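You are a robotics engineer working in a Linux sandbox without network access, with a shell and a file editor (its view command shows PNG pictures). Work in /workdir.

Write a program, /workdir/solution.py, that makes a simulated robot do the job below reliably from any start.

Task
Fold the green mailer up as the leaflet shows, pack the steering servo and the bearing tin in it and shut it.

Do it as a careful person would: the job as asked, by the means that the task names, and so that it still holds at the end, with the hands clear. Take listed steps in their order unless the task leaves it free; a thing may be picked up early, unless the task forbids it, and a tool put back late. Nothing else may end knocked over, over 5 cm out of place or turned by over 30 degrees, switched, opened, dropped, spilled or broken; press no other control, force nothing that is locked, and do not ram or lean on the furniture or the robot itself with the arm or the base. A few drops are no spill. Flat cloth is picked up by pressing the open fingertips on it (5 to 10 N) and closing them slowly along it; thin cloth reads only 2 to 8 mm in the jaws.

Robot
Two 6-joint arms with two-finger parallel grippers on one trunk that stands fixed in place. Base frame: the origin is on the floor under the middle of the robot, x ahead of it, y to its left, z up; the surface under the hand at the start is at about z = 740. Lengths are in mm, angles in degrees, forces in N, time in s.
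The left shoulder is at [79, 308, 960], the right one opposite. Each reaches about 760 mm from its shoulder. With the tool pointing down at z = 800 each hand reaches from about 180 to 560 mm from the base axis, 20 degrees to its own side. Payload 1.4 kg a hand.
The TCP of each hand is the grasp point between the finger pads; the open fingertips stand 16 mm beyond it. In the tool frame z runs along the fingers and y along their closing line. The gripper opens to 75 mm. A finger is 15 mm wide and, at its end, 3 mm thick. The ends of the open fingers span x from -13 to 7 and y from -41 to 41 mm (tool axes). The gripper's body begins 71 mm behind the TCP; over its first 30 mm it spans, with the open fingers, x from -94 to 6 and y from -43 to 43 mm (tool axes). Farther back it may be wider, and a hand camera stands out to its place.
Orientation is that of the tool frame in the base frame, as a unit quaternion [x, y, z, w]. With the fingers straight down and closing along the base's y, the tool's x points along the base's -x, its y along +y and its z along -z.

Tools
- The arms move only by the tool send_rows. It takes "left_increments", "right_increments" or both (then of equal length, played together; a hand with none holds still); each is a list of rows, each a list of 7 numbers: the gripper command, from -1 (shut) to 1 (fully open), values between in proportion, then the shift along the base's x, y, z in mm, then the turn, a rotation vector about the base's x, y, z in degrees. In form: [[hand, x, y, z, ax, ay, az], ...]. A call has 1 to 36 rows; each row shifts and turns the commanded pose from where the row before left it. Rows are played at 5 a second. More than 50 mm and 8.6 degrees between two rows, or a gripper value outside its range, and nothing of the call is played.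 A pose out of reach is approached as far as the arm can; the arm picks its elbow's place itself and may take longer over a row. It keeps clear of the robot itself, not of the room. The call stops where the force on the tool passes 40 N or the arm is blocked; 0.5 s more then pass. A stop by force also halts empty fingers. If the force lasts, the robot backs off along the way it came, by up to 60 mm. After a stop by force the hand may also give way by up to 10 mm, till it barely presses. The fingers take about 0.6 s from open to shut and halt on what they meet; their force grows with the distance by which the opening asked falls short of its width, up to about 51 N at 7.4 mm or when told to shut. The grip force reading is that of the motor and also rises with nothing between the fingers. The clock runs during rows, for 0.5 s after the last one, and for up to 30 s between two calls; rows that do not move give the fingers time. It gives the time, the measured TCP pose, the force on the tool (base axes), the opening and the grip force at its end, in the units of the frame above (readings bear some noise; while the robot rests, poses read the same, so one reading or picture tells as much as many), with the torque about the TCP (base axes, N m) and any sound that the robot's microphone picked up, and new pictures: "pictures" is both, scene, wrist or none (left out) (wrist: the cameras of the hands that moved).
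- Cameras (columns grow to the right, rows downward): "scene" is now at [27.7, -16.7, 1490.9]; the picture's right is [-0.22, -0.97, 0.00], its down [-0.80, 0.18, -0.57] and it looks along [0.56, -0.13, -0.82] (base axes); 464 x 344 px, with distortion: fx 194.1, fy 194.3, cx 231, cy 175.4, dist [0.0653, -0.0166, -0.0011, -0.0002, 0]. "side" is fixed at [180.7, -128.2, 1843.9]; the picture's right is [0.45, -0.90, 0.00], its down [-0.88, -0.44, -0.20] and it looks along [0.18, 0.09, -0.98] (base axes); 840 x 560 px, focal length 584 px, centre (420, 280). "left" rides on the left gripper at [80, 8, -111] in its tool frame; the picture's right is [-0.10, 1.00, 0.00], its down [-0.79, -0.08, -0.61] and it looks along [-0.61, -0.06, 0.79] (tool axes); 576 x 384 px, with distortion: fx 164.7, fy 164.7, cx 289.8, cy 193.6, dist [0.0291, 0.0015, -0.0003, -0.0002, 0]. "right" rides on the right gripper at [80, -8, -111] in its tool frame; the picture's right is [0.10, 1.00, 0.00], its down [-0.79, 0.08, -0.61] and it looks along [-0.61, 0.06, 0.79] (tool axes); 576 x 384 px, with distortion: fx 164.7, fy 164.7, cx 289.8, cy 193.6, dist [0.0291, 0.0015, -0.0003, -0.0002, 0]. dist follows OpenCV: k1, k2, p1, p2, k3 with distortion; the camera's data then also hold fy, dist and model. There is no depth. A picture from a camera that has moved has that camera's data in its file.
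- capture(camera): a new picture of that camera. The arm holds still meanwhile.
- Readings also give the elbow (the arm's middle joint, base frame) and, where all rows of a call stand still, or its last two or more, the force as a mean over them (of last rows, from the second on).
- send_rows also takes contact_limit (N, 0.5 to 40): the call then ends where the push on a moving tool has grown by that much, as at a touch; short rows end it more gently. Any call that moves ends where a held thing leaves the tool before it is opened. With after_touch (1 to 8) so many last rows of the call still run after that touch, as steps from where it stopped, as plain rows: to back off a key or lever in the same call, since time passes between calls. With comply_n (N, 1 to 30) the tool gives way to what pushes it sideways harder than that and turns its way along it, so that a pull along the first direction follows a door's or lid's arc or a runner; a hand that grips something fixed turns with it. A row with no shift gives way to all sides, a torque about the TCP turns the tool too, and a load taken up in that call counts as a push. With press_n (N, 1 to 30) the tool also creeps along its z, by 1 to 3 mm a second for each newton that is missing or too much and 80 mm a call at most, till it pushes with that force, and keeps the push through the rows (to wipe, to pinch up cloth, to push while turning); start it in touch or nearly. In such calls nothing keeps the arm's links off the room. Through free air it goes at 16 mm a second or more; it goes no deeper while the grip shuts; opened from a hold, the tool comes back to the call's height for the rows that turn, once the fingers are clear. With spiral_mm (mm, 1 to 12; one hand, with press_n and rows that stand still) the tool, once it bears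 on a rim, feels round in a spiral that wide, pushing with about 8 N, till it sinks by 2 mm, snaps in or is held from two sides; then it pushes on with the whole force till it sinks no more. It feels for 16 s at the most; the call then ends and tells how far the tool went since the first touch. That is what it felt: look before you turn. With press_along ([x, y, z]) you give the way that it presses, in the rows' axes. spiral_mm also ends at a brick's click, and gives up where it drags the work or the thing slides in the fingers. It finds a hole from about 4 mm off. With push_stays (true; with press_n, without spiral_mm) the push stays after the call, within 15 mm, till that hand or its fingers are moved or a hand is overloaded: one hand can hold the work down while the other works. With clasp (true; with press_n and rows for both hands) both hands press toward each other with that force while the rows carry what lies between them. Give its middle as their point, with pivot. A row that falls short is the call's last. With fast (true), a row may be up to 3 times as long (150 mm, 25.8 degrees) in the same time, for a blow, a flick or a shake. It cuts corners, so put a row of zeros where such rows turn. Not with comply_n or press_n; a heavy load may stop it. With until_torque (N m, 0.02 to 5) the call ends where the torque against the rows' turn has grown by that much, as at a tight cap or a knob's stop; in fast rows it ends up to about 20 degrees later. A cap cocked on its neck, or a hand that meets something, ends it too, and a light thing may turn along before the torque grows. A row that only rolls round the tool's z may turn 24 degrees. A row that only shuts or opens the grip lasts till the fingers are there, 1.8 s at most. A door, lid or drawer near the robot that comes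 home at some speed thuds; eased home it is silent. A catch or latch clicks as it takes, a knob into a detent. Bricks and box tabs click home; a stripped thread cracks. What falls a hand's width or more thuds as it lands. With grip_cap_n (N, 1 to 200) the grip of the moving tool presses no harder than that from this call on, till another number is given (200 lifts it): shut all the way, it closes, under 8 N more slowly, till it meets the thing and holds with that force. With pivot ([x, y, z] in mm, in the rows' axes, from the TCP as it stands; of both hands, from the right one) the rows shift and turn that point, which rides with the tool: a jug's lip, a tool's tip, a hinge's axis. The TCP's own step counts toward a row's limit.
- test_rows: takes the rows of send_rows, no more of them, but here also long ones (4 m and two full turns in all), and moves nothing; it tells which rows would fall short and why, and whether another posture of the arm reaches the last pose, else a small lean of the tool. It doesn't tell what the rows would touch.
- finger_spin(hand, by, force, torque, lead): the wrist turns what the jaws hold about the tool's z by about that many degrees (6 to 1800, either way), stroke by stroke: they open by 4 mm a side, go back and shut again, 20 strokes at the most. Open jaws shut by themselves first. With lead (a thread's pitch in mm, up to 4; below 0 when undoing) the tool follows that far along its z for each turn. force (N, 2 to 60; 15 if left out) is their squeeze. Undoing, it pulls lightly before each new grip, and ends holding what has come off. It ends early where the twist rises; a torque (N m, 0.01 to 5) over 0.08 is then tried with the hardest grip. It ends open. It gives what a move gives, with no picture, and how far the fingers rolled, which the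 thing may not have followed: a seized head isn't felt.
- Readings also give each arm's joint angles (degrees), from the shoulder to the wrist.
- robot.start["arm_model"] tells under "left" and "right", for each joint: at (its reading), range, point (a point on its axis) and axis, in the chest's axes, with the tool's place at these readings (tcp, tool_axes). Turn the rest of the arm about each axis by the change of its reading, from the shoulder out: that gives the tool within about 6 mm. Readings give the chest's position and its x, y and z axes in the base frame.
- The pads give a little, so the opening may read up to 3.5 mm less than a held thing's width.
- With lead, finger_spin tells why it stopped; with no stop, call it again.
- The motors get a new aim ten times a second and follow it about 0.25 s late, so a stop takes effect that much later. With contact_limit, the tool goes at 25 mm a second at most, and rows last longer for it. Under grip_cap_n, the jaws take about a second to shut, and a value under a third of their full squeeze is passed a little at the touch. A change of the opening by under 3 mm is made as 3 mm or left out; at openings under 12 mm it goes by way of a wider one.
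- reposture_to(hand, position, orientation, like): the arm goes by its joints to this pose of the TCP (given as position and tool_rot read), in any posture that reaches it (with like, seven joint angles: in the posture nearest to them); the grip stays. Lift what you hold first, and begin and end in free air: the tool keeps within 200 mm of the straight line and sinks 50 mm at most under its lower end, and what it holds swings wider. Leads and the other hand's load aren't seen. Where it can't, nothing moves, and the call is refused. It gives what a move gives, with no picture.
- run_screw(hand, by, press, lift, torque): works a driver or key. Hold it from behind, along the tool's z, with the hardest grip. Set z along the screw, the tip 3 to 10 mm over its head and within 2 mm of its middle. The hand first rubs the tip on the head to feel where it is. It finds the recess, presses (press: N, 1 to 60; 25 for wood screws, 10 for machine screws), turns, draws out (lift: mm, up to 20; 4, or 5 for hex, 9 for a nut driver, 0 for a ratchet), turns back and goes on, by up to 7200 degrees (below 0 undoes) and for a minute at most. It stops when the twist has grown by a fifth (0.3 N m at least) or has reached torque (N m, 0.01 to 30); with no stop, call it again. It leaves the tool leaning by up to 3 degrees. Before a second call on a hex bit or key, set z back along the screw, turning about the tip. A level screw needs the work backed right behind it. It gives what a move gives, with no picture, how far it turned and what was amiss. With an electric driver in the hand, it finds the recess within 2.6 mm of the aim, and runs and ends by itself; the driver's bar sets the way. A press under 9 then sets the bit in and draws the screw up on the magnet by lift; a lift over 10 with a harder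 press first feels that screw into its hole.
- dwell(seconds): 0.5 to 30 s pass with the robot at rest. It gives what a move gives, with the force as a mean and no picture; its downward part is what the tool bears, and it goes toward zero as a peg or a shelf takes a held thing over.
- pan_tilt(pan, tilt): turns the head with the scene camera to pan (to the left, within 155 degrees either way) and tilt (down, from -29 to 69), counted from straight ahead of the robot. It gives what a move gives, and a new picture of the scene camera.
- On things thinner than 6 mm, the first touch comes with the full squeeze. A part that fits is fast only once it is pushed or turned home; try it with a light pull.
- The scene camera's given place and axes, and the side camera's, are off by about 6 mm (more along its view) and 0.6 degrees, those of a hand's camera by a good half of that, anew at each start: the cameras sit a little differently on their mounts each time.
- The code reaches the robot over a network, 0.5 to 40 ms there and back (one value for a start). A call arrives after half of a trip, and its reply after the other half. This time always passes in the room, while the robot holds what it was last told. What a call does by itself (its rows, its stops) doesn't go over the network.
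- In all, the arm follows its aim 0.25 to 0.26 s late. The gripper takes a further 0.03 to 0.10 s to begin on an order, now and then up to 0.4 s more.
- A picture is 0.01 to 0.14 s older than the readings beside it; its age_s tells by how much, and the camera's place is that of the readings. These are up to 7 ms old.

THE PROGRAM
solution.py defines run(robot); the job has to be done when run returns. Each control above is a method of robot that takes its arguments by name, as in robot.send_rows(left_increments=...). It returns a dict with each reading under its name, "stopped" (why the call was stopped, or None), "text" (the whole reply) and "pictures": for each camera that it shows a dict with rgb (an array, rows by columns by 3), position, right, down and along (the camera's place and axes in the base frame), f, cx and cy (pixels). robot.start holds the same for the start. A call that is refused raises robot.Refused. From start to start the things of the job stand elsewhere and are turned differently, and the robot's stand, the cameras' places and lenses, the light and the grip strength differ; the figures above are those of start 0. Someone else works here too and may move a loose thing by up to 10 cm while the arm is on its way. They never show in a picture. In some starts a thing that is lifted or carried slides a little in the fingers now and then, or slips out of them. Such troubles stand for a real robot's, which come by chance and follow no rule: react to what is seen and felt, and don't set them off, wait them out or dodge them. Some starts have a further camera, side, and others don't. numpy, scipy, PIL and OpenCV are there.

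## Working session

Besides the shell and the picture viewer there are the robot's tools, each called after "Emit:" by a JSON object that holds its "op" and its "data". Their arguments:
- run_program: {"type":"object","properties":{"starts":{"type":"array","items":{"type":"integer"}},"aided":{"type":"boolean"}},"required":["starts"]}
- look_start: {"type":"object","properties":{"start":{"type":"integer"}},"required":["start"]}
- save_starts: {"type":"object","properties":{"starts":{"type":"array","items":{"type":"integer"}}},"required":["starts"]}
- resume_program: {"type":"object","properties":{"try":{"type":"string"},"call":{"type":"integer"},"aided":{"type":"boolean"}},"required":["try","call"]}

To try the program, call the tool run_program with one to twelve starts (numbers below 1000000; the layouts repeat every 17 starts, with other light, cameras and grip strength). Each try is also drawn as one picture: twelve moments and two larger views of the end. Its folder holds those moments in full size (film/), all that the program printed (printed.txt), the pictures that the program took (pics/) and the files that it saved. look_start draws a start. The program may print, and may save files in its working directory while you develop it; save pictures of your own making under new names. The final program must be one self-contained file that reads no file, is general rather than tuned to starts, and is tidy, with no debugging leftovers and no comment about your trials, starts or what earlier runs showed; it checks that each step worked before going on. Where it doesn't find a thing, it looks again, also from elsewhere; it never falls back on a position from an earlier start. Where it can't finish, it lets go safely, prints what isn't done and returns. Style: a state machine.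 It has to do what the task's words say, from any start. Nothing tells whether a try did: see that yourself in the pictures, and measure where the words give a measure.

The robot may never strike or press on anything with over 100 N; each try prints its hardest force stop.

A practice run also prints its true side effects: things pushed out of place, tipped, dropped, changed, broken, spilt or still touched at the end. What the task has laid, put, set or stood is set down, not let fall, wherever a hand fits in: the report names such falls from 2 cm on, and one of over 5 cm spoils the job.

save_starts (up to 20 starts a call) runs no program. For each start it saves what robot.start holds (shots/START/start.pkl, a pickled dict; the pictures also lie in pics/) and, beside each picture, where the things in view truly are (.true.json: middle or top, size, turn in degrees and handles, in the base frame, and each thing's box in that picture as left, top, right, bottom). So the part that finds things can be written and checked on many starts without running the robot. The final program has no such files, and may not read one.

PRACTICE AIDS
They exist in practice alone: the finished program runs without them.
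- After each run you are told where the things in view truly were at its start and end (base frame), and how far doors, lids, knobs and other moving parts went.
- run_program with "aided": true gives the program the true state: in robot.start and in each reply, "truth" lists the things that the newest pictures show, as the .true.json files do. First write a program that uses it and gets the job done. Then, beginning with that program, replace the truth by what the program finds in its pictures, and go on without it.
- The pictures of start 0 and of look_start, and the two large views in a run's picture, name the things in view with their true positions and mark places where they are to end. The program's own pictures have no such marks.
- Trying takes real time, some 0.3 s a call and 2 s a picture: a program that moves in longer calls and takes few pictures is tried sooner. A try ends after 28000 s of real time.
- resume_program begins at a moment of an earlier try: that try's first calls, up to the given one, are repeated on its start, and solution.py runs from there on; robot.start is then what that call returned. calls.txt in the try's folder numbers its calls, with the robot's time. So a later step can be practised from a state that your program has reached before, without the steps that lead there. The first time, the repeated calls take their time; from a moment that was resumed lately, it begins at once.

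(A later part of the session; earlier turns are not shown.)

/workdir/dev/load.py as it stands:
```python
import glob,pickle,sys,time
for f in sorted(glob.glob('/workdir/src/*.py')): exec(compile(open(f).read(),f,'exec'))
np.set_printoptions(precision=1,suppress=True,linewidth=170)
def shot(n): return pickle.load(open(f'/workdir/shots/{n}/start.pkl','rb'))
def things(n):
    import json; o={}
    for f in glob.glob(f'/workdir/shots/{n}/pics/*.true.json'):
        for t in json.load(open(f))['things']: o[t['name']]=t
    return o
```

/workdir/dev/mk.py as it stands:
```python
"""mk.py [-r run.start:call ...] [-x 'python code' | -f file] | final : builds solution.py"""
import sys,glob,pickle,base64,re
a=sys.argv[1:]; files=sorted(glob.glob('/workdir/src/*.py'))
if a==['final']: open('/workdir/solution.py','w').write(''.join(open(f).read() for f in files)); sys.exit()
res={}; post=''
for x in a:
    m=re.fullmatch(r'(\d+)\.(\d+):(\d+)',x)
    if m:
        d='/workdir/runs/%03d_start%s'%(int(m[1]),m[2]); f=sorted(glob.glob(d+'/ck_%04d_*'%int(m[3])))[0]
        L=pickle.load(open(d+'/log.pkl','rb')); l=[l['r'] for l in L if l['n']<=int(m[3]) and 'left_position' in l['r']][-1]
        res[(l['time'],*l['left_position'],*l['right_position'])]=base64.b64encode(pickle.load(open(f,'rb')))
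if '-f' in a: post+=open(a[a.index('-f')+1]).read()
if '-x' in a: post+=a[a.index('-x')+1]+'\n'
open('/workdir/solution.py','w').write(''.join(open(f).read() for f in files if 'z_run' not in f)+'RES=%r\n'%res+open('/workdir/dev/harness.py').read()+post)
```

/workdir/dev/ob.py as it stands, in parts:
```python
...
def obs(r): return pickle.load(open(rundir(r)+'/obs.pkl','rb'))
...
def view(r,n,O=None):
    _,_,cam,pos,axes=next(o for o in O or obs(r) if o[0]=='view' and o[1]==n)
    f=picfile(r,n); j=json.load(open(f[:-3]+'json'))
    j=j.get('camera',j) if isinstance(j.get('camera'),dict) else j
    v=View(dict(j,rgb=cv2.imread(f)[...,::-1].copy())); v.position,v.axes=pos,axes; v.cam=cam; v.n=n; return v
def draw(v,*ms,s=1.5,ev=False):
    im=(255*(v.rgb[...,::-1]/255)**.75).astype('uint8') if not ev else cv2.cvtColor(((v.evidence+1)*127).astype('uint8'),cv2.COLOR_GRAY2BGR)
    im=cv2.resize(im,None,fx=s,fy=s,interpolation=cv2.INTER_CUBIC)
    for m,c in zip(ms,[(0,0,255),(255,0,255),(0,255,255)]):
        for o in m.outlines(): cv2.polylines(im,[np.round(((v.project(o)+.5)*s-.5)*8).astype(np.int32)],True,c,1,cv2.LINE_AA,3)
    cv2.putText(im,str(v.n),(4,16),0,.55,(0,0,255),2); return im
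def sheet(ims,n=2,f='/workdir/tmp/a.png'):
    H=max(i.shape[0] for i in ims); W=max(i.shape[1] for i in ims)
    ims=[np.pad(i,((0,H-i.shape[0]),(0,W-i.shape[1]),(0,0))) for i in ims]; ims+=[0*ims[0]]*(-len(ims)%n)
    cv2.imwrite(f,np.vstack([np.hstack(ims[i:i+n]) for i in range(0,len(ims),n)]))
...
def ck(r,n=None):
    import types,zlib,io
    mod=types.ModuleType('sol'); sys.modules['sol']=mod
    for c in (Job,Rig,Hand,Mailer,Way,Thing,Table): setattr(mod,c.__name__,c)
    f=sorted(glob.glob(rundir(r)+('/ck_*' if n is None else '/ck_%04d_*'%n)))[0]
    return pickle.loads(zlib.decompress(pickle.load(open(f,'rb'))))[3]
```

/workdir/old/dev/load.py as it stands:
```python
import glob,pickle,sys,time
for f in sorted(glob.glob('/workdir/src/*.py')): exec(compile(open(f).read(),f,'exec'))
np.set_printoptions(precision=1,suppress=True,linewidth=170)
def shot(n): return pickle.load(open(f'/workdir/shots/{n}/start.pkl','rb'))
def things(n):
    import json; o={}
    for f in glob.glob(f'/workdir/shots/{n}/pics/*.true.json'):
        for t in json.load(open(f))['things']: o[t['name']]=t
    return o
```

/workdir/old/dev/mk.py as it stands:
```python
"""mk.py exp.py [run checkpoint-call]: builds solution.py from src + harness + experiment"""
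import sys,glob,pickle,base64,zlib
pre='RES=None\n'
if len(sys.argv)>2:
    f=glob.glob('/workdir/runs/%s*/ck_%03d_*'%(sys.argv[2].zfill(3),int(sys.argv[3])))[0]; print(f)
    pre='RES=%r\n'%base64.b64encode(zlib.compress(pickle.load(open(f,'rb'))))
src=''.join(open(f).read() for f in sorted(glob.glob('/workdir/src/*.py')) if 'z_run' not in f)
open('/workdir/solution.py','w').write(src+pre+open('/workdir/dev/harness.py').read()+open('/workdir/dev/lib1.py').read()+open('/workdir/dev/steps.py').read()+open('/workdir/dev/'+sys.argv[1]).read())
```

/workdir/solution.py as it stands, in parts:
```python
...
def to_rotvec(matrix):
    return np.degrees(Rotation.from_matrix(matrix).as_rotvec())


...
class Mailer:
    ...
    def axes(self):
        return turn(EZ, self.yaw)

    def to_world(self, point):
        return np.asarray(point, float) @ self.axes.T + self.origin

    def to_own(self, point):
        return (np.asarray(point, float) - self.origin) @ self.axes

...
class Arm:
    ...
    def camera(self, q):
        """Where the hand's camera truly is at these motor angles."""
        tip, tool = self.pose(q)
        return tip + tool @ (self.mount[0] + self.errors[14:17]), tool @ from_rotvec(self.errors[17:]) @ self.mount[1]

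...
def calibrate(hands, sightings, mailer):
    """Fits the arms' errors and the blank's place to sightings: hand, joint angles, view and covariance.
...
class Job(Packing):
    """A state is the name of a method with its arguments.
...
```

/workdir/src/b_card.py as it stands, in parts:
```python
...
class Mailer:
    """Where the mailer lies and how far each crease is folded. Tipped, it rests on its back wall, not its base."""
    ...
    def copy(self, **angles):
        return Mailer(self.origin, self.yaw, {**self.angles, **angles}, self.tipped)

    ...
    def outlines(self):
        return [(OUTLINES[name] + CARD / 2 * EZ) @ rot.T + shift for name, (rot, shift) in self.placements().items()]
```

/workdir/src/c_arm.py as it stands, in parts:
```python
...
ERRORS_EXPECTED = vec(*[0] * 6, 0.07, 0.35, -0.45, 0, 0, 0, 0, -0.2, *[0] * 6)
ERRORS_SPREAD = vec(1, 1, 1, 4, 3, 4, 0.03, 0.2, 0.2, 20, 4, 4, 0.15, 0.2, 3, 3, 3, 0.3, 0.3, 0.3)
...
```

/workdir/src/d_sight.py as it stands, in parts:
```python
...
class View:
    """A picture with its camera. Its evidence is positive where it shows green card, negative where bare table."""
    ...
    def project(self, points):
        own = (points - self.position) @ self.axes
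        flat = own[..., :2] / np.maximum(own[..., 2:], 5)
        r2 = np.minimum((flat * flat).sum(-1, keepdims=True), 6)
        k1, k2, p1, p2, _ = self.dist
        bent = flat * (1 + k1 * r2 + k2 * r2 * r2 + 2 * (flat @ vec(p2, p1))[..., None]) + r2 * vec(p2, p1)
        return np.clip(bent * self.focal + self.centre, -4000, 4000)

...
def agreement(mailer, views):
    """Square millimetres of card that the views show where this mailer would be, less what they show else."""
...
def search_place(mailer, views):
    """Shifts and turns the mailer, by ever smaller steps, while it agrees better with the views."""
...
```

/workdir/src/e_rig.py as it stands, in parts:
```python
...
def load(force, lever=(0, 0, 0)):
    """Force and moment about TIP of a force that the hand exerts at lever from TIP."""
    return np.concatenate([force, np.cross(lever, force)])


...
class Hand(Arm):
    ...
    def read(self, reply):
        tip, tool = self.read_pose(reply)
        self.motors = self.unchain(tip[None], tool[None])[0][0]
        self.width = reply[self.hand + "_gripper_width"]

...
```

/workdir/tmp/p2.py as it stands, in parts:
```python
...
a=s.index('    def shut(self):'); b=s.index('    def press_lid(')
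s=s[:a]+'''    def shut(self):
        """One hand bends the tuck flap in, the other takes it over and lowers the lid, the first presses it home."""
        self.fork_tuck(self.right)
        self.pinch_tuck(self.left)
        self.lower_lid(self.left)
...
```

View /workdir/tmp/a.png

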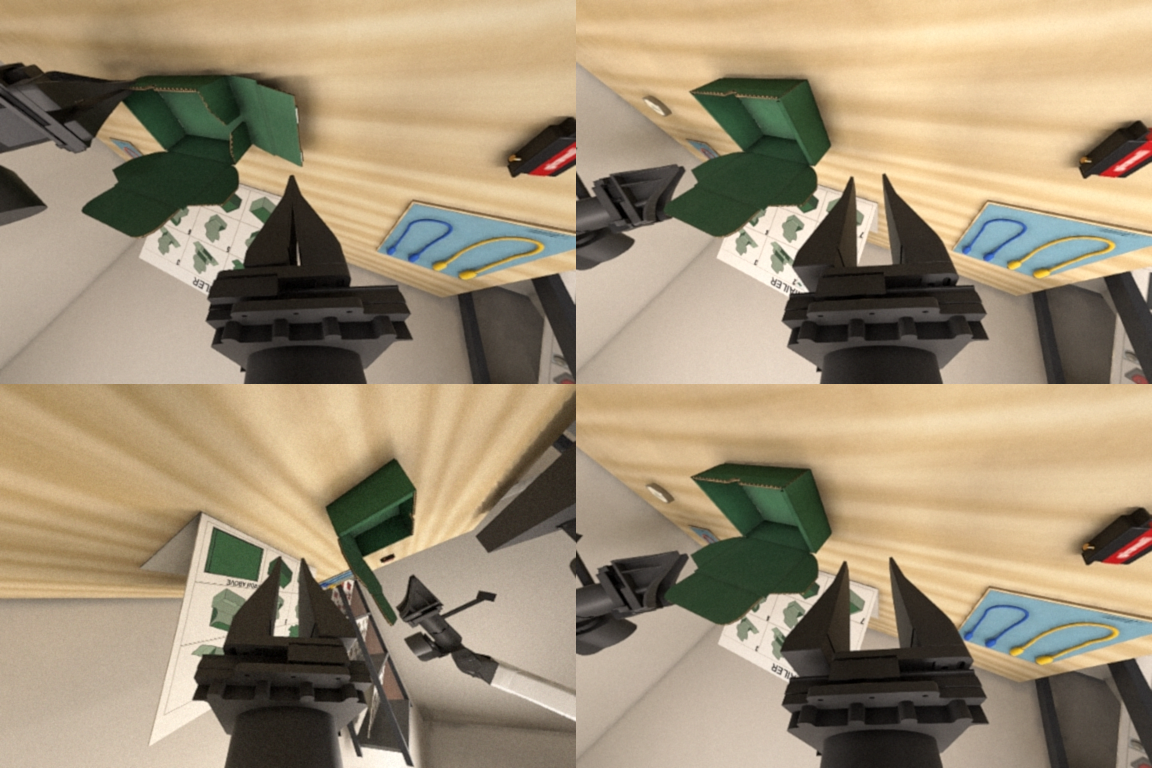

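View /workdir/tmp/b.png

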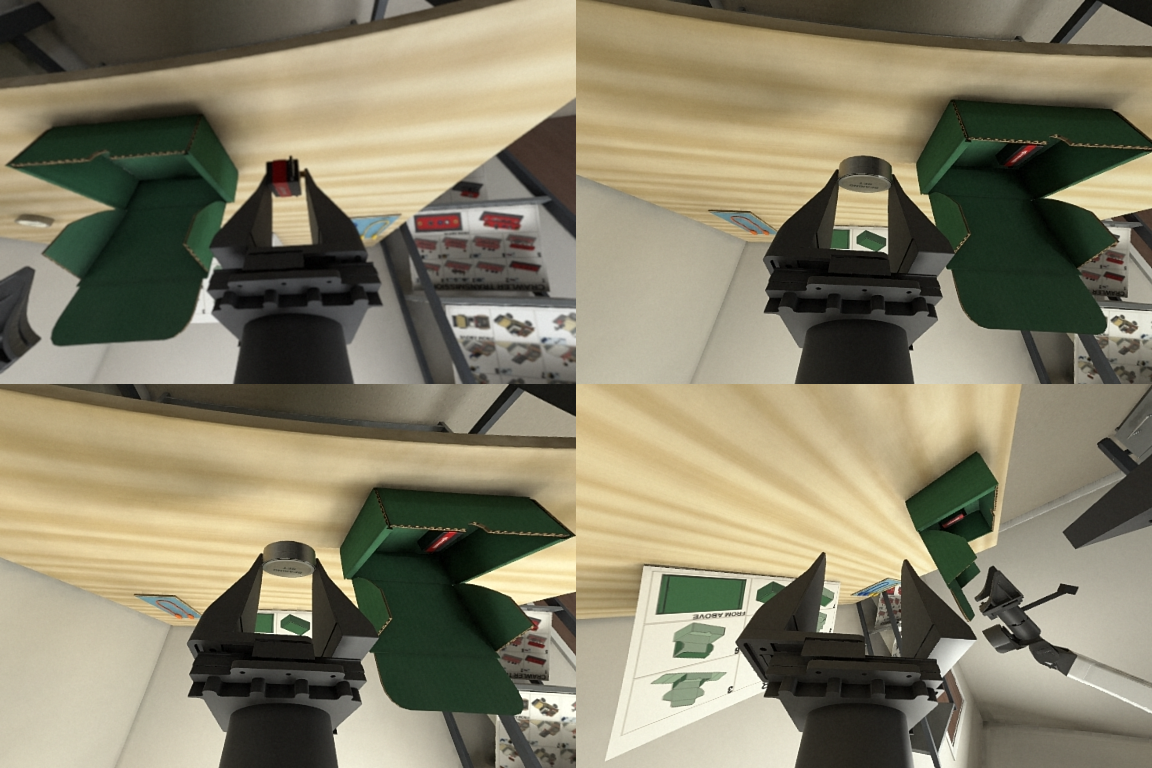

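```bash
cd /workdir && cat dev/ob.py; cat > tmp/t6.py <<'E'
import cv2,json,glob,numpy as np
G={'__name__':'sol'}; exec(''.join(open(f).read() for f in sorted(glob.glob('/workdir/src/*.py'))),G); globals().update({k:v for k,v in G.items() if k!='__name__'})
def pic(f): return dict(json.load(open(f[:-3]+'json')),rgb=cv2.imread(f)[...,::-1].copy())
def ev(v,*ms):
    im=v.rgb.astype(np.uint8)[...,::-1].copy()
    e=np.zeros_like(im); e[v.evidence>0]=(0,200,0); e[v.evidence==-1]=(60,140,200); e[v.evidence==-0.5]=(160,160,160)
    for m,c in zip(ms,[(0,0,255),(255,0,0),(255,0,255)]):
        for o in m.outlines():
            for t in (im,e): cv2.polylines(t,[np.round(v.project(o)).astype(np.int32)],True,c,1)
    return np.hstack([im,e])
E
python3 - <<'E'
exec(open('/workdir/tmp/t6.py').read())
d='/workdir/runs/097_start3002/pics/'
out=[]
for f in ('604_right.png','577_left.png'):
    v=View(pic(d+f)); out.append(ev(v))
cv2.imwrite('/workdir/tmp/a.png',np.vstack(out))
E
```

```text
exec(open('/workdir/dev/load.py').read())
import json
def rundir(r):
    a=str(r).split('.'); return glob.glob('/workdir/runs/%s_%s'%(a[0].zfill(3),'start'+a[1] if a[1:] else '*'))[0]
def obs(r): return pickle.load(open(rundir(r)+'/obs.pkl','rb'))
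def base(r):
    L=pickle.load(open(rundir(r)+'/log.pkl','rb')); return L[0]['n']
_P={}
def picfile(r,n):
    if r not in _P:
        L=pickle.load(open(rundir(r)+'/log.pkl','rb')); ns=[l['n'] for l in L if l['name'] in('capture','pan_tilt')]
        fs=sorted(glob.glob(rundir(r)+'/pics/*.png'),key=lambda f:int(f.split('/')[-1].split('_')[0])); _P[r]=dict(zip(ns[::-1],fs[::-1]))
    return _P[r][n]
def view(r,n,O=None):
    _,_,cam,pos,axes=next(o for o in O or obs(r) if o[0]=='view' and o[1]==n)
    f=picfile(r,n); j=json.load(open(f[:-3]+'json'))
    j=j.get('camera',j) if isinstance(j.get('camera'),dict) else j
    v=View(dict(j,rgb=cv2.imread(f)[...,::-1].copy())); v.position,v.axes=pos,axes; v.cam=cam; v.n=n; return v
def draw(v,*ms,s=1.5,ev=False):
    im=(255*(v.rgb[...,::-1]/255)**.75).astype('uint8') if not ev else cv2.cvtColor(((v.evidence+1)*127).astype('uint8'),cv2.COLOR_GRAY2BGR)
    im=cv2.resize(im,None,fx=s,fy=s,interpolation=cv2.INTER_CUBIC)
    for m,c in zip(ms,[(0,0,255),(255,0,255),(0,255,255)]):
        for o in m.outlines(): cv2.polylines(im,[np.round(((v.project(o)+.5)*s-.5)*8).astype(np.int32)],True,c,1,cv2.LINE_AA,3)
    cv2.putText(im,str(v.n),(4,16),0,.55,(0,0,255),2); return im
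def sheet(ims,n=2,f='/workdir/tmp/a.png'):
    H=max(i.shape[0] for i in ims); W=max(i.shape[1] for i in ims)
    ims=[np.pad(i,((0,H-i.shape[0]),(0,W-i.shape[1]),(0,0))) for i in ims]; ims+=[0*ims[0]]*(-len(ims)%n)
    cv2.imwrite(f,np.vstack([np.hstack(ims[i:i+n]) for i in range(0,len(ims),n)]))
def truth_of(T,gauge):
    exec(open('/workdir/dev/harness.py').read().split('class _U')[0],globals()); t=Tap.__new__(Tap); t.__dict__['truth']=T; m=t.true_mailer()
    return Mailer(gauge[0]+gauge[2]+turn(EZ,gauge[1])@(m.origin-gauge[2]),m.yaw+gauge[1],m.angles)
def ck(r,n=None):
    import types,zlib,io
    mod=types.ModuleType('sol'); sys.modules['sol']=mod
    for c in (Job,Rig,Hand,Mailer,Way,Thing,Table): setattr(mod,c.__name__,c)
    f=sorted(glob.glob(rundir(r)+('/ck_*' if n is None else '/ck_%04d_*'%n)))[0]
    return pickle.loads(zlib.decompress(pickle.load(open(f,'rb'))))[3]
```

View /workdir/tmp/a.png

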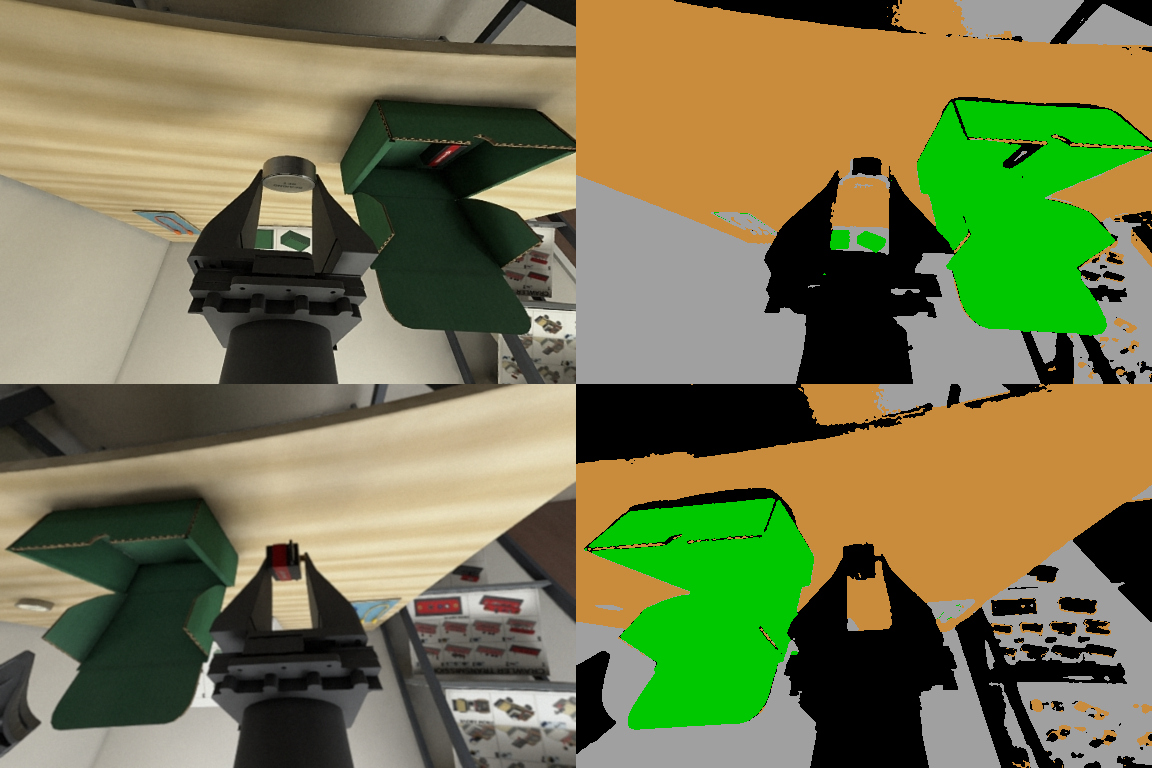

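```bash
cd /workdir && python3 dev/mk.py && cat dev/sum.py | head -30
```

```text
"""sum.py run: short logs"""
import sys,glob,re
for d in sorted(glob.glob('/workdir/runs/%03d_*'%int(sys.argv[1])),key=lambda d:int(d.split('start')[1])):
    out=[]; 
    for l in open(d+'/log.txt').read().split('\n'):
        m=re.match(r'(\d+) (\w+) ?(\w*)',l)
        if m: out.append('%s:%s%s'%(m[1],m[2].replace('crack_','c').replace('fold_','f').replace('make_',''),m[3][:1].upper() if m[2]!='END' else l[l.index('END')+3:]))
        elif '!!' in l: 'is folded' in l or out.append('\n   !!'+l[5:].replace('the force on the tool passed its limit at','')[:85]+'\n  ')
        elif 'Traceback' in l or 'Error' in l: out.append('\n'+l)
        elif 'table' in l: out.append('T'+l[10:].replace('.0','').replace(' ','-'))
        elif 'spot' in l:
            w=l.split()
            if float(w[4])<.55: out.append('[%s %s %s]'%(w[2][0],w[3],w[4]))
        elif 'heard' in l:
            if 'click, click' not in l: out.append('['+l.strip()+']')
        else:
            bad=[x for x in re.findall(r'(\w+=-?\d+\(([+-]\d+)\))',l) if abs(int(x[1]))>(14 if x[0][1]=='e' else 7) and x[0][:2] not in('tL','tR','iL','iR')]; e=re.search(r' e\((-?\d+),(-?\d+)\)',l); t=re.search(r'TILT(\d+)',l)
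            if bad or (e and max(abs(int(e[1])),abs(int(e[2])))>4) or (t and int(t[1])>4): out.append('['+' '.join([x[0] for x in bad]+[e[0].strip()]*bool(e)+([t[0]] if t else []))+']')
    t=' '.join(out).split('\n'); o=[]; seen={}
    for x in t:
        k=re.sub(r'-?[\d.]+','',x); seen[k]=seen.get(k,0)+1
        if seen[k]<3: o.append(x)
    print(d.split('_')[1],'\n'.join(o))
```

Emit:
{"op": "run_program", "data": {"starts": [3002,3008], "aided": true}}

```text
start 3002: the program ran to its end; ended at 1473 s after 744 calls; force stops 0; side effects: none; picture: runs/098_start3002/film.png
truly, at the start (base frame, mm): green mailer middle [473.0, -131.0, 741.0], turned -64.0 degrees; steering servo middle [536.0, 174.0, 750.0], turned -95.0 degrees; green mailer inside top [477.0, -129.0, 743.0], turned -64.0 degrees; bearing tin middle [562.0, -459.0, 748.0], turned -107.0 degrees; green mailer right front ear middle [449.0, -267.0, 741.0], turned to -0.0 degrees (shut 90.0, open 0.0)
truly, at the end (base frame, mm): green mailer middle [390.0, 6.0, 741.0], turned -102.0 degrees; steering servo middle [397.0, 35.0, 753.0], turned -10.0 degrees; green mailer inside top [394.0, 5.0, 743.0], turned -102.0 degrees; bearing tin middle [390.0, -23.0, 751.0], turned -120.0 degrees; green mailer left front ear middle [378.0, 98.0, 770.0], turned to 89.5 degrees (shut 90.0, open 0.0); green mailer left wall top middle [408.0, 92.0, 801.0], turned to 82.4 degrees (shut 90.0, open 0.0); green mailer right wall top middle [373.0, -80.0, 801.0], turned to 84.4 degrees (shut 90.0, open 0.0); green mailer left outer wall middle [409.0, 95.0, 771.0], turned to 89.6 degrees (shut 90.0, open 0.0); green mailer right outer wall middle [372.0, -83.0, 771.0],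 turned to 89.6 degrees (shut 90.0, open 0.0); green mailer right front ear middle [343.0, -73.0, 770.0], turned to 89.5 degrees (shut 90.0, open 0.0); green mailer left inner wall middle [407.0, 88.0, 772.0], turned to 96.8 degrees (shut 90.0, open 0.0); green mailer left lid wing middle [407.0, 83.0, 777.0], turned to 93.0 degrees (shut 90.0, open 0.0); green mailer right inner wall middle [373.0, -76.0, 772.0], turned to 94.8 degrees (shut 90.0, open 0.0); green mailer right back ear middle [402.0, -86.0, 769.0], turned to 89.5 degrees (shut 90.0, open 0.0); green mailer right lid wing middle [376.0, -70.0, 777.0], turned to 93.8 degrees (shut 90.0, open 0.0); green mailer left back ear middle [437.0, 86.0, 769.0], turned to 89.5 degrees (shut 90.0, open 0.0)
truly, parts that move: green mailer right front ear turns from 90 (shut) to 0 (open) degrees: -0 at the start, -17.9 to 141.3 on the way, 89.5 at the end; green mailer front wall turns from 90 (shut) to 0 (open) degrees: 0 at the start, 0 to 142.8 on the way, 89.3 at the end; green mailer right wall top turns from 90 (shut) to 0 (open) degrees: 0 at the start, -0.1 to 96.9 on the way, 84.4 at the end; green mailer right inner wall turns from 90 (shut) to 0 (open) degrees: 0 at the start, 0 to 110.8 on the way, 94.8 at the end; green mailer right outer wall turns from 90 (shut) to 0 (open) degrees: -0 at the start, -0.1 to 90.4 on the way, 89.6 at the end; green mailer left front ear turns from 90 (shut) to 0 (open) degrees: -0 at the start, -17.9 to 146 on the way, 89.5 at the end; green mailer left outer wall turns from 90 (shut) to 0 (open) degrees: -0 at the start, -3.8 to 90.4 on the way, 89.6 at the end; green mailer left wall top turns from 90 (shut) to 0 (open) degrees: 0 at the start, -12.9 to 98.9 on the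 way, 82.4 at the end
744 END done

start 3008: the program ran to its end; ended at 1141 s after 517 calls; force stops 0; side effects: none; picture: runs/098_start3008/film.png
truly, at the start (base frame, mm): green mailer middle [246.0, -22.0, 741.0], turned -122.0 degrees; steering servo middle [349.0, 315.0, 750.0], turned -114.0 degrees; green mailer inside top [249.0, -24.0, 743.0], turned -122.0 degrees; bearing tin middle [337.0, -327.0, 748.0], turned -58.0 degrees; green mailer left outer wall middle [310.0, 80.0, 741.0], turned to -0.0 degrees (shut 90.0, open 0.0); green mailer left wall top middle [328.0, 108.0, 741.0], turned to 0.0 degrees (shut 90.0, open 0.0); green mailer left inner wall middle [345.0, 135.0, 741.0], turned to 0.0 degrees (shut 90.0, open 0.0); green mailer left front ear middle [236.0, 116.0, 741.0], turned to -0.0 degrees (shut 90.0, open 0.0); green mailer left back ear middle [375.0, 28.0, 741.0], turned to 0.0 degrees (shut 90.0, open 0.0); green mailer front wall middle [176.0, 23.0, 741.0], turned to 0.0 degrees (shut 90.0, open 0.0); green mailer back wall middle [317.0, -66.0, 741.0], turned to -0.0 degrees (shut 90.0, open 0.0); green mailer right back ear middle [256.0, -160.0, 741.0], turned to 0.0 degrees (shut 90.0, open 0.0); green mailer right lid wing middle [332.0, -196.0, 741.0], turned to 0.0 degrees (shut 90.0, open 0.0); green mailer left lid wing middle [440.0, -25.0, 741.0], turned to 0.0 degrees (shut 90.0, open 0.0); green mailer lid middle [386.0, -110.0, 741.0], turned to -0.0 degrees (shut 90.0, open 0.0); green mailer right outer wall middle [182.0, -124.0, 741.0], turned to -0.0 degrees (shut 90.0, open 0.0)
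truly, at the end (base frame, mm): green mailer middle [393.0, 16.0, 741.0], turned -98.0 degrees; green mailer inside top [397.0, 15.0, 743.0], turned -98.0 degrees; bearing tin middle [395.0, -13.0, 751.0], turned -113.0 degrees; green mailer left front ear middle [374.0, 107.0, 770.0], turned to 89.5 degrees (shut 90.0, open 0.0); green mailer left wall top middle [404.0, 103.0, 801.0], turned to 84.6 degrees (shut 90.0, open 0.0); green mailer left outer wall middle [405.0, 106.0, 771.0], turned to 89.5 degrees (shut 90.0, open 0.0); green mailer right wall top middle [381.0, -71.0, 801.0], turned to 81.9 degrees (shut 90.0, open 0.0); orange phase lead middle [604.0, -459.0, 750.0]; green mailer left inner wall middle [404.0, 99.0, 772.0], turned to 94.6 degrees (shut 90.0, open 0.0); blue phase lead middle [604.0, 417.0, 750.0]; green mailer left lid wing middle [404.0, 93.0, 777.0], turned to 94.7 degrees (shut 90.0, open 0.0); yellow phase lead middle [603.0, 507.0, 750.0]; green mailer right outer wall middle [380.0, -74.0, 771.0], turned to 89.6 degrees (shut 90.0, open 0.0); green mailer right inner wall middle [381.0, -67.0, 772.0], turned to 97.3 degrees (shut 90.0, open 0.0); green mailer left back ear middle [434.0, 99.0, 769.0], turned to 89.5 degrees (shut 90.0, open 0.0); green mailer right lid wing middle [383.0, -62.0, 777.0], turned to 94.5 degrees (shut 90.0, open 0.0)
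truly, parts that move: green mailer left outer wall turns from 90 (shut) to 0 (open) degrees: -0 at the start, -0 to 90.4 on the way, 89.5 at the end; green mailer left wall top turns from 90 (shut) to 0 (open) degrees: 0 at the start, 0 to 99.3 on the way, 84.6 at the end; green mailer left inner wall turns from 90 (shut) to 0 (open) degrees: 0 at the start, 0 to 110.8 on the way, 94.6 at the end; green mailer left front ear turns from 90 (shut) to 0 (open) degrees: -0 at the start, -14.7 to 143.3 on the way, 89.5 at the end; green mailer left back ear turns from 90 (shut) to 0 (open) degrees: 0 at the start, -0.7 to 139.6 on the way, 89.5 at the end; green mailer front wall turns from 90 (shut) to 0 (open) degrees: 0 at the start, 0 to 141.9 on the way, 89.2 at the end; green mailer back wall turns from 90 (shut) to 0 (open) degrees: -0 at the start, -0 to 91.3 on the way, 91.2 at the end; green mailer right back ear turns from 90 (shut) to 0 (open) degrees: 0 at the start, -10.6 to 140.5 on the way, 89.5 at the end
517 END done
```

```bash
cd /workdir && python3 dev/mk.py final; cat runs/098_start3002/log.txt | cut -c1-170; python3 dev/sum.py 98 | tail -3
```

```text
0 learn
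    spot 40 steer 600 0.70 (530,172) e(-6,-2) -9
    spot 40 beari 600 0.74 (554,-464) e(-8,-5)
    table 300.0 810.0
    gauge [-3.5 -2.3  0.2] -0.0
     (469,-133) -64 e(0,0) 0.0 
     (472,-133) -64 e(2,0) -0.1 
44 clear steering servo
    spot 51 steer 10 0.77 (534,182) e(2,10) -5
    spot 56 steer 10 0.78 (534,181) e(2,9) -9
    59 clear>carry>go_ in row 5 (left hand): the held thing left the tool; the commanded pose i
     (472,-133) -64 e(3,0) -0.2 
68 slide
     (365,9) -70 e(3,2) -0.8 
79 spin
     (363,8) -59 e(2,1) -0.8 
98 spin
     (362,9) -44 e(3,2) -0.9 
122 spin
     (352,15) -6 e(3,3) -0.6 
144 crack_front
     (352,21) -6 e(3,4) -0.2  front=15(-1)
159 slide
     (381,-15) -4 e(3,3) -0.4 
174 slide
     (365,4) -6 e(4,4) -1.0 
185 fold_front
     (369,2) -3 e(3,3) -0.3  front=43(-1)
208 fold_front
     (372,2) -3 e(3,4) -0.0  front=85(+0) feR=-6(-0) feL=-6(+1)
228 crack_back
248 raise_back
     (373,1) -3 e(4,3) -0.2  front=81(+2) back=15(+0)
     (368,-1) -3 e(1,1) 0.3  back=42(+0)
271 shift 
     (359,6) -93 e(4,1) -0.7  back=38(+1)
287 fold_back
     (357,7) -92 e(4,2) -0.2  back=85(+1) lid=19(-12)
306 shift 
     (394,-3) -90 e(3,1) -0.1  front=85(+2) back=81(+1) lid=8(-0)
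325 fold_ears right 
     (397,-5) -90 e(3,1) -0.4  front=77(+2) back=74(+0) feR=84(-2) beR=85(+1)
355 fold_ears left 
     (396,-6) -90 e(2,2) -0.3  feL=87(+7) beL=85(+5)
383 make_side right
     (392,-9) -89 e(0,0) -0.4  front=87(-0) oR=21(+0)
    419 heard click, click
     (393,-10) -90 e(4,1) -0.4  back=88(+1) oR=90(+0) tR=84(-4) iR=95(+4) feR=90(+0) beR=90(+0)
426 make_side left
     (399,-15) -92 e(6,-2) -1.0  oL=21(-1)
    457 heard click, click
     (394,-12) -92 e(2,1) -0.4  oL=90(+0) tL=82(-1) iL=97(+2) feL=90(+0) beL=90(+0)
464 fold_wing right
     (394,-11) -93 e(2,1) -0.3  front=90(-0) lid=5(+1) wR=94(+3)
485 fold_wing left
     (395,-11) -94 e(3,1) -0.5  wL=93(+0)
504 pack steering servo
    spot 509 steer 10 0.75 (435,436) e(11,6) -1
    spot 514 steer 10 0.72 (434,435) e(10,5) -1
     (395,-11) -93 e(3,1) -0.4 
    spot 528 steer 75 0.70 (404,14) e(9,-2) -3
530 pack bearing tin
    spot 536 beari 10 0.81 (561,-462) e(3,-1)
    spot 542 beari 10 0.84 (559,-462) e(1,-1)
  !! 547 pack: the mailer has moved
547 recover
     (395,-12) -94 e(4,1) -0.6 
560 pack bearing tin
    spot 568 beari 10 0.82 (556,-459) e(2,-2)
  !! 573 pack: the mailer has moved
573 recover
     (395,-11) -93 e(3,1) -0.4 
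586 pack bearing tin
    spot 594 beari 10 0.88 (552,-458) e(-0,-2)
  !! 599 pack: the mailer has moved
599 recover
     (395,-11) -93 e(3,1) -0.4 
612 pack bearing tin
    spot 618 beari 10 0.85 (553,-457) e(1,-2)
  !! 623 pack: the mailer has moved
623 recover
     (395,-12) -94 e(3,1) -0.5 
636 pack bearing tin
    spot 642 beari 10 0.83 (556,-457) e(4,-1)
  !! 647 pack: the mailer has moved
647 recover
     (394,-11) -94 e(3,1) -0.5 
660 pack bearing tin
    spot 667 beari 10 0.87 (551,-456) e(1,-2)
    spot 674 beari 10 0.87 (551,-455) e(1,-1)
     (396,-10) -95 e(2,1) -0.5 
    spot 688 beari 75 0.48 (399,-41) e(1,-2)
690 crack_tuck
     (390,-11) -94 e(3,1) -1.3  lid=2(+1) tuck=36(+0)
709 shut
     (391,4) -102 e(5,0) -0.1  back=91(-2) lid=91(-3) tuck=88(+2)
  !! 744 The mailer is folded, packed and shut.
744 END done
   573:recover 586:packB 
   647:recover 660:packB [b 75 0.48] 690:ctuck 709:shut [e(5,0)] 744:END done
start3008 0:learn T190-585 46:clearS 62:clearB 80:slide 92:spin 111:slide 122:spin 139:cfront 153:ffront 171:cback 190:raise_back 213:shift 230:fback [lid=18(-11) e(-1,1)] 246:shift 258:fearsR 283:fearsL 306:sideR 344:sideL 381:fwingR 402:fwingL 419:packS 441:packB 467:ctuck 484:shut 517:END done
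```

```bash
cd /workdir && cat > tmp/t7.py <<'E'
exec(open('/workdir/dev/ob.py').read())
import sys
for r in sys.argv[1:]:
    O=obs(r); out=[]
    for o in O:
        if o[0]=='confirm':
            m=Mailer(*o[2]); v=view(r,o[1],O); f=search_place(m,[v]); a0,a1=agreement(m,[v]),agreement(f,[v])
            d=norm(f.origin-m.origin)+2*abs(f.yaw-m.yaw)
            out.append('%d%s %.2f d%.0f'%(o[1],v.cam[0],a1/a0,d)+(' (%.0f,%.0f,%.0f)'%(*(f.origin-m.origin)[:2],f.yaw-m.yaw) if d>10 else '')+(' ALARM' if a1>1.07*a0+500 and d>10 else ''))
    print(r,' | '.join(out))
E
python3 tmp/t7.py 98.3002 98.3008 96.2009 96.2014 96.2015 96.2019
python3 - <<'E'
exec(open('/workdir/dev/ob.py').read())
r='98.3002'; O=obs(r); o=next(o for o in O if o[0]=='confirm' and o[1]==547); m=Mailer(*o[2]); v=view(r,547,O)
o2=next(o for o in O if o[0]=='confirm' and 515<o[1]<525); v2=view(r,o2[1],O)
sheet([draw(v,m,search_place(m,[v]),s=1.1),draw(v2,Mailer(*o2[2]),s=1.1)])
j=ck(r,44)
for h in j.hands: print(h.hand,np.round((h.errors-ERRORS_EXPECTED)/ERRORS_SPREAD,1))
E
```

```text
98.3002 70r 1.02 d3 | 81r 1.02 d4 | 100r 1.03 d4 | 124r 1.03 d4 | 146l 1.03 d7 | 161l 1.02 d11 (-4,-10,0) | 176r 1.03 d6 | 187l 1.01 d13 (6,-8,2) | 210l 1.01 d7 | 230l 1.00 d6 | 273l 1.01 d4 | 289r 1.06 d8 | 308l 1.00 d6 | 327l 1.00 d2 | 357r 1.03 d5 | 385r 1.04 d11 (-8,-2,2) | 428l 1.03 d4 | 466l 1.00 d0 | 487r 1.00 d2 | 519l 1.00 d0 | 547r 1.12 d15 (-14,-6,0) ALARM | 573r 1.12 d14 (-12,-4,1) ALARM | 599r 1.12 d15 (-14,-6,0) ALARM | 623r 1.13 d14 (-12,-4,1) ALARM | 647r 1.10 d11 (-8,-2,2) ALARM | 679r 1.06 d14 (-2,-2,6) | 692l 1.02 d6 | 711r 1.01 d5
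98.3008 82r 1.00 d0 | 94l 1.00 d2 | 113r 1.00 d2 | 124l 1.00 d2 | 141r 1.00 d2 | 155r 1.00 d2 | 173r 1.00 d2 | 215r 1.00 d2 | 232r 1.00 d0 | 248l 1.01 d6 | 260l 1.01 d2 | 285r 1.04 d4 | 308r 1.00 d0 | 346l 1.00 d2 | 383l 1.02 d10 | 404r 1.01 d2 | 430l 1.01 d5 | 454r 1.03 d9 | 469l 1.02 d5 | 486r 1.04 d10 (4,-6,-2)
96.2009 84l 1.00 d0 | 96r 1.00 d0 | 115r 1.00 d0 | 136l 1.00 d0 | 151l 1.00 d0 | 169l 1.00 d0 | 207l 1.01 d3 | 224r 1.00 d0 | 240l 1.01 d3 | 257l 1.03 d2 | 282r 1.01 d4 | 306r 1.01 d2 | 347l 1.00 d2 | 381l 1.02 d4 | 400r 1.00 d0 | 427l 1.00 d0 | 447r 1.00 d2 | 460l 1.04 d4 | 480r 1.02 d8
96.2014 63r 1.00 d0 | 75l 1.00 d0 | 100l 1.00 d0 | 120l 1.00 d4 | 145r 1.00 d0 | 159r 1.00 d4 | 178r 1.00 d3 | 215r 1.00 d2 | 229r 1.01 d2 | 244l 1.00 d0 | 258l 1.00 d0 | 280r 1.01 d4 | 310r 1.00 d0 | 351l 1.00 d2 | 380l 1.00 d0 | 414l 1.00 d4 | 431r 1.00 d2 | 455l 1.00 d0 | 503r 1.00 d2 | 516l 1.00 d2 | 536r 1.05 d8
96.2015 106l 1.00 d2 | 117r 1.00 d3 | 140r 1.00 d0 | 151r 1.00 d0 | 169r 1.00 d0 | 190l 1.00 d2 | 206r 1.00 d2 | 225l 1.01 d3 | 238l 1.00 d2 | 257l 1.00 d0 | 296l 1.00 d2 | 316r 1.00 d0 | 332l 1.01 d3 | 347l 1.00 d0 | 369r 1.00 d0 | 399r 1.00 d0 | 440l 1.00 d2 | 475l 1.02 d4 | 496r 1.00 d2 | 550l 1.01 d4 | 572r 1.01 d4 | 584l 1.02 d4 | 602r 1.00 d4
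96.2019 81l 1.00 d2 | 94r 1.00 d0 | 105r 1.00 d0 | 123r 1.00 d0 | 144l 1.00 d2 | 156r 1.00 d0 | 167r 1.00 d3 | 189l 1.00 d0 | 203l 1.00 d3 | 223l 1.00 d4 | 261l 1.00 d2 | 276r 1.00 d0 | 293l 1.01 d3 | 306l 1.00 d2 | 331r 1.01 d4 | 363r 1.00 d0 | 400l 1.01 d2 | 438l 1.01 d2 | 456r 1.00 d0 | 482l 1.01 d5 | 504r 1.01 d3 | 518l 1.03 d4 | 537r 1.06 d8
left [ 0.4 -0.1 -2.1  0.9  0.4 -0.6  3.4  3.7  0.4  0.5  0.1 -0.2  0.5 -0.1  0.5  0.8 -1.4  1.2 -1.2 -0.1]
right [-0.3 -0.4  1.2  1.  -0.2 -0.4 -1.6  0.4  0.5  0.9 -0.1 -0.8  1.5 -1.6  0.4  1.  -1.  -0.6 -1.9 -0.2]
```

View /workdir/tmp/a.png

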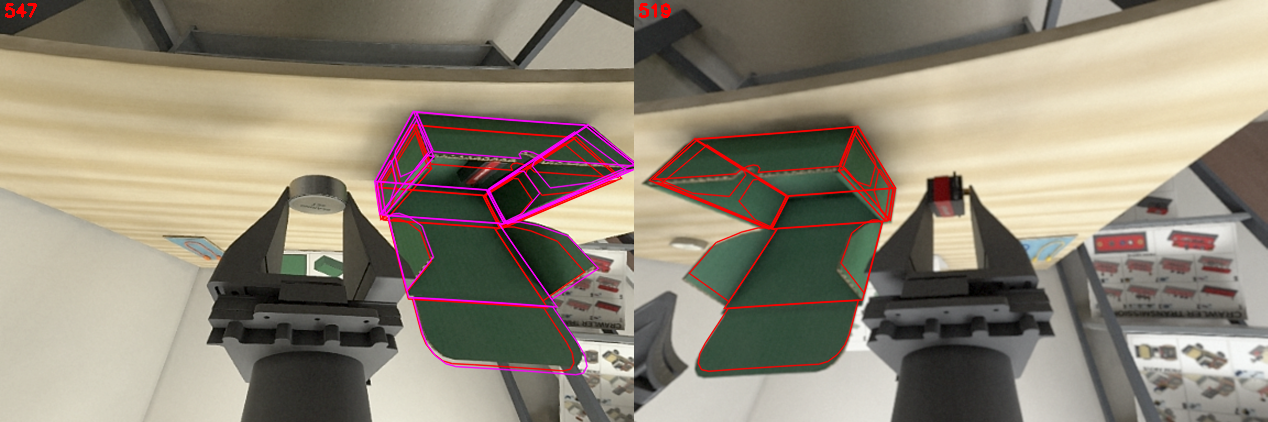

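```bash
cd /workdir && cat > tmp/t8.py <<'E'
"""sightings of a dev run's learn step -> tmp/sight_RUN.pkl"""
import sys,glob,pickle,json,cv2,numpy as np,time,os
G={'__name__':'sol'}; exec(compile(''.join(open(f).read() for f in sorted(glob.glob('/workdir/src/*.py'))),'solution.py','exec'),G)
globals().update({k:v for k,v in G.items() if k!='__name__'})
np.set_printoptions(precision=1,suppress=True,linewidth=170)
class Done(BaseException): pass
def learn(r):
    a,b=r.split('.'); d='/workdir/runs/%03d_start%s'%(int(a),b)
    L=pickle.load(open(d+'/log.pkl','rb')); st=dict(L.pop(0)['r'])
    fs=sorted(glob.glob(d+'/pics/*.png'),key=lambda f:int(f.split('/')[-1].split('_')[0]))
    st['pictures']={p.split('_')[-1][:-4]:dict(json.load(open(p[:-3]+'json')),rgb=cv2.imread(p)[...,::-1].copy()) for p in fs if '/000_' in p}
    fs=[p for p in fs if '/000_' not in p]
    st=pickle.load(open('/workdir/shots/%s/start.pkl'%b,'rb'))
    class R:
        class Refused(Exception): pass
        start=st
        def __getattr__(s,name):
            def f(**k):
                l=L.pop(0); assert l['name']==name,(l['n'],name)
                rep={x:y for x,y in l['r'].items() if x!='truth'}
                if name in('capture','pan_tilt'):
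                    p=fs.pop(0); rep['pictures']={p.split('_')[-1][:-4]:dict(json.load(open(p[:-3]+'json')),rgb=cv2.imread(p)[...,::-1].copy())}
                return rep
            return f
    job=Job(R()); got={}
    def cal(hands,sightings,mailer):
        out=calibrate(hands,sightings,mailer); got.update(s=list(sightings),blank=mailer,out=out); return out
    G['calibrate']=cal
    try: job.learn()
    except Trouble as t: print(t)
    G['calibrate']=calibrate
    return job,got
def show(job,got):
    blank,(m,miss)=got['blank'],got['out']; print('miss %.2f'%miss,'blank',blank.origin,m.origin,'%.1f'%m.yaw)
    for hand,q,v,cov in got['s']:
        p,rot=hand.camera(q[None]); own=blank.to_own(v.position); ax=m.axes@blank.axes.T@v.axes
        print(hand.hand[0],q.round(0),m.to_world(own)-p[0],to_rotvec(ax@rot[0].T),'sd',np.sqrt(np.diag(cov))[:3])
    for h in job.hands: print(h.hand,(h.errors-ERRORS_EXPECTED)/ERRORS_SPREAD)
if __name__=='__main__':
    for r in sys.argv[1:]: show(*learn(r))
E
ls shots | tr '\n' ' '
```

```text
0 1 10 1001 1006 11 12 13 14 15 16 2 3 4 5 52 56 6 60 7 8 9 
```

Emit:
{"op": "save_starts", "data": {"starts": [3002,3008,2009,2011,2014,2015,2016,2017,2018,2019,2020,2022]}}

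```text
shots/3002: start.pkl, pics/000_scene.true.json, pics/000_right.true.json, pics/000_left.true.json, pics/000_side.true.json
shots/3008: start.pkl, pics/000_scene.true.json, pics/000_right.true.json, pics/000_left.true.json, pics/000_side.true.json
shots/2009: start.pkl, pics/000_scene.true.json, pics/000_right.true.json, pics/000_left.true.json, pics/000_side.true.json
shots/2011: start.pkl, pics/000_scene.true.json, pics/000_right.true.json, pics/000_left.true.json, pics/000_side.true.json
shots/2014: start.pkl, pics/000_scene.true.json, pics/000_right.true.json, pics/000_left.true.json, pics/000_side.true.json
shots/2015: start.pkl, pics/000_scene.true.json, pics/000_right.true.json, pics/000_left.true.json, pics/000_side.true.json
shots/2016: start.pkl, pics/000_scene.true.json, pics/000_right.true.json, pics/000_left.true.json, pics/000_side.true.json
shots/2017: start.pkl, pics/000_scene.true.json, pics/000_right.true.json, pics/000_left.true.json, pics/000_side.true.json
shots/2018: start.pkl, pics/000_scene.true.json, pics/000_right.true.json, pics/000_left.true.json, pics/000_side.true.json
shots/2019: start.pkl, pics/000_scene.true.json, pics/000_right.true.json, pics/000_left.true.json, pics/000_side.true.json
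shots/2020: start.pkl, pics/000_scene.true.json, pics/000_right.true.json, pics/000_left.true.json, pics/000_side.true.json
shots/2022: start.pkl, pics/000_scene.true.json, pics/000_right.true.json, pics/000_left.true.json, pics/000_side.true.json
```

```bash
cd /workdir && python3 tmp/t8.py 98.3002 98.3008
```

```text
miss 2.01 blank [ 476.3 -133.5  740. ] [ 469.5 -133.3  740.2] -64.0
l [45. 52. 44. 67. 89. 16.] [ 0.7 -1.4  1.4] [-0.3 -0.3 -0. ] sd [0.6 0.8 0.7]
l [ 51.  71.  27.  57.  84. -18.] [-1.7  3.7 -2.3] [ 1.2  0.7 -0.1] sd [1.7 0.9 1.4]
l [23. 42. 90. 25. 50. 30.] [-2.1 -0.2 -0.4] [ 0.1 -0.4 -0.1] sd [0.5 0.4 0.6]
l [ 49.  52.  56.  74. 103.  70.] [ 0.2 -0.   2.3] [-0.   0.3  0.1] sd [0.5 0.6 0.6]
l [ 63.  48.  75.  30. 119.  27.] [ 2.1  0.1 -0.4] [-0.1  0.  -0. ] sd [0.4 0.4 0.7]
l [ 56.  63.  36.  65. 109. -54.] [ 1.2 -1.4  2. ] [-0.2  0.1  0. ] sd [0.6 0.9 0.4]
l [ 43.  22. 108.   9.  90. -76.] [-1.9  0.8 -3.5] [-0.3 -0.2  0.1] sd [0.6 0.7 0.6]
l [47. 49. 68. 44. 88. -3.] [ 1.4 -0.5  1. ] [-0.1 -0.4 -0.1] sd [0.4 0.5 0.4]
r [ 18.  31.  81.  67.  89. -12.] [-0.1  0.5 -0.2] [ 0.1 -0.2  0.1] sd [1.1 1.2 0.7]
r [ 26.  32.  96.  39.  78. -42.] [-0.3 -0.3  0.9] [-0.3 -0.   0. ] sd [0.5 0.7 0.4]
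r [ -6.  18. 123.  36.  52. -94.] [-0.7 -0.2 -0.2] [ 0.1  0.2 -0.3] sd [0.5 0.6 0.6]
r [-11.  46.  82.  58.  50. -14.] [-0.3  0.  -1.1] [ 0.2 -0.2  0.1] sd [0.6 0.6 0.7]
r [ 19.  21. 108.  47. 108.  39.] [ 0.5 -0.7  0.2] [0.2 0.  0.1] sd [0.6 0.7 0.6]
r [ 39.   8. 139.  -6. 110.   4.] [ 1.  -0.6 -0.1] [0.  0.  0.1] sd [0.4 0.6 0.4]
r [ 33.  26. 102.  40. 109. -77.] [-0.4  1.1  0.3] [-0.   0.   0.1] sd [0.8 0.9 0.7]
r [ 16.  23. 113.  27.  83. -32.] [-0.2  0.2 -0.2] [-0.2 -0.  -0.1] sd [0.5 0.6 0.5]
left [ 0.4 -0.1 -2.1  0.9  0.4 -0.6  3.4  3.7  0.4  0.5  0.1 -0.2  0.5 -0.1  0.5  0.8 -1.4  1.2 -1.2 -0.1]
right [-0.3 -0.4  1.2  1.  -0.2 -0.4 -1.6  0.4  0.5  0.9 -0.1 -0.8  1.5 -1.6  0.4  1.  -1.  -0.6 -1.9 -0.2]
miss 0.82 blank [253.2 -18.2 740. ] [250.1 -23.7 740.1] -122.5
l [46. 26. 89. 65. 89. 16.] [-0.9  0.  -0.1] [-0.  -0.1  0.1] sd [0.7 1.  0.6]
l [ 54.  32.  95.  35.  85. -15.] [ 1.7  0.4 -1.4] [-0.1  0.  -0.2] sd [1.1 1.  1.1]
l [ 32.  -3. 148.   9.  61. -50.] [-0.8  0.  -0.1] [ 0.1 -0.   0.2] sd [0.4 0.3 0.4]
l [ 12.  21. 123.  27.  49.  17.] [ 0.3 -0.7  1. ] [ 0.2  0.  -0.1] sd [0.5 0.5 0.9]
l [ 43.  30.  94.  65. 106.  64.] [0.9 0.2 1.6] [-0.3  0.2  0.1] sd [1.4 1.  1.1]
l [ 56.  28. 108.  17. 118.  20.] [ 0.2 -0.2 -0.4] [-0.  -0.1 -0. ] sd [0.6 1.  0.5]
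l [ 58.  35.  87.  61. 109. -50.] [-0.1 -0.1 -0.8] [-0.   0.2  0. ] sd [0.9 0.9 0.4]
l [ 42. -10. 142.  11.  91. -77.] [0.8 0.2 0.2] [-0.1  0.2 -0.1] sd [0.7 0.6 0.7]
l [ 46.  19. 117.  30.  90.  -3.] [ 0.1  0.6 -0.1] [ 0.2 -0.1 -0.1] sd [0.4 0.5 0.4]
r [43. 21. 96. 62. 89. 13.] [-0.9  0.4  0.2] [ 0.1 -0.1  0.2] sd [1.1 1.5 0.7]
r [ 50.  27. 104.  32.  84. -19.] [-0.3 -1.5 -0.1] [-0.  -0.2  0. ] sd [1.3 0.8 0.5]
r [ 24.  -9. 153.  13.  56. -56.] [ 0.1 -0.1  0.7] [-0.2  0.1 -0.1] sd [0.4 0.4 0.4]
r [  6.  20. 126.  29.  47.  11.] [ 0.3  0.2 -0.5] [ 0.1 -0.1 -0. ] sd [0.5 0.5 0.8]
r [ 39.  23. 105.  57. 105.  63.] [-0.8  0.1 -0.1] [ 0.1 -0.2 -0.1] sd [1.  1.2 0.8]
r [ 54.  22. 120.   9. 115.  20.] [ 0.5 -1.  -0.1] [-0.  -0.1  0.3] sd [0.9 0.8 0.6]
r [ 57.  27. 100.  52. 108. -50.] [-0.9 -1.4 -0.4] [ 0.3  0.  -0.2] sd [0.9 1.  0.4]
r [ 36. -18. 148.  11.  86. -79.] [ 0.5  1.7 -0.1] [-0.1  0.  -0. ] sd [0.8 0.7 0.4]
r [ 43.  14. 126.  24.  87.  -4.] [ 0.6 -0.9 -0.2] [ 0.  -0.   0.2] sd [0.4 0.6 0.5]
left [-0.1 -0.  -0.  -0.4 -0.2 -0.3 -0.2  0.5  1.1  0.  -0.5 -0.2  1.5 -1.6 -0.4 -1.3  2.  -0.8 -0.3  0.3]
right [ 0.1 -0.2  0.9  0.2  0.5 -0.8 -0.7  1.   1.2  0.6  0.7 -0.2 -2.  -2.4  0.8 -0.2 -0.4 -0.7 -1.5 -0. ]
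```

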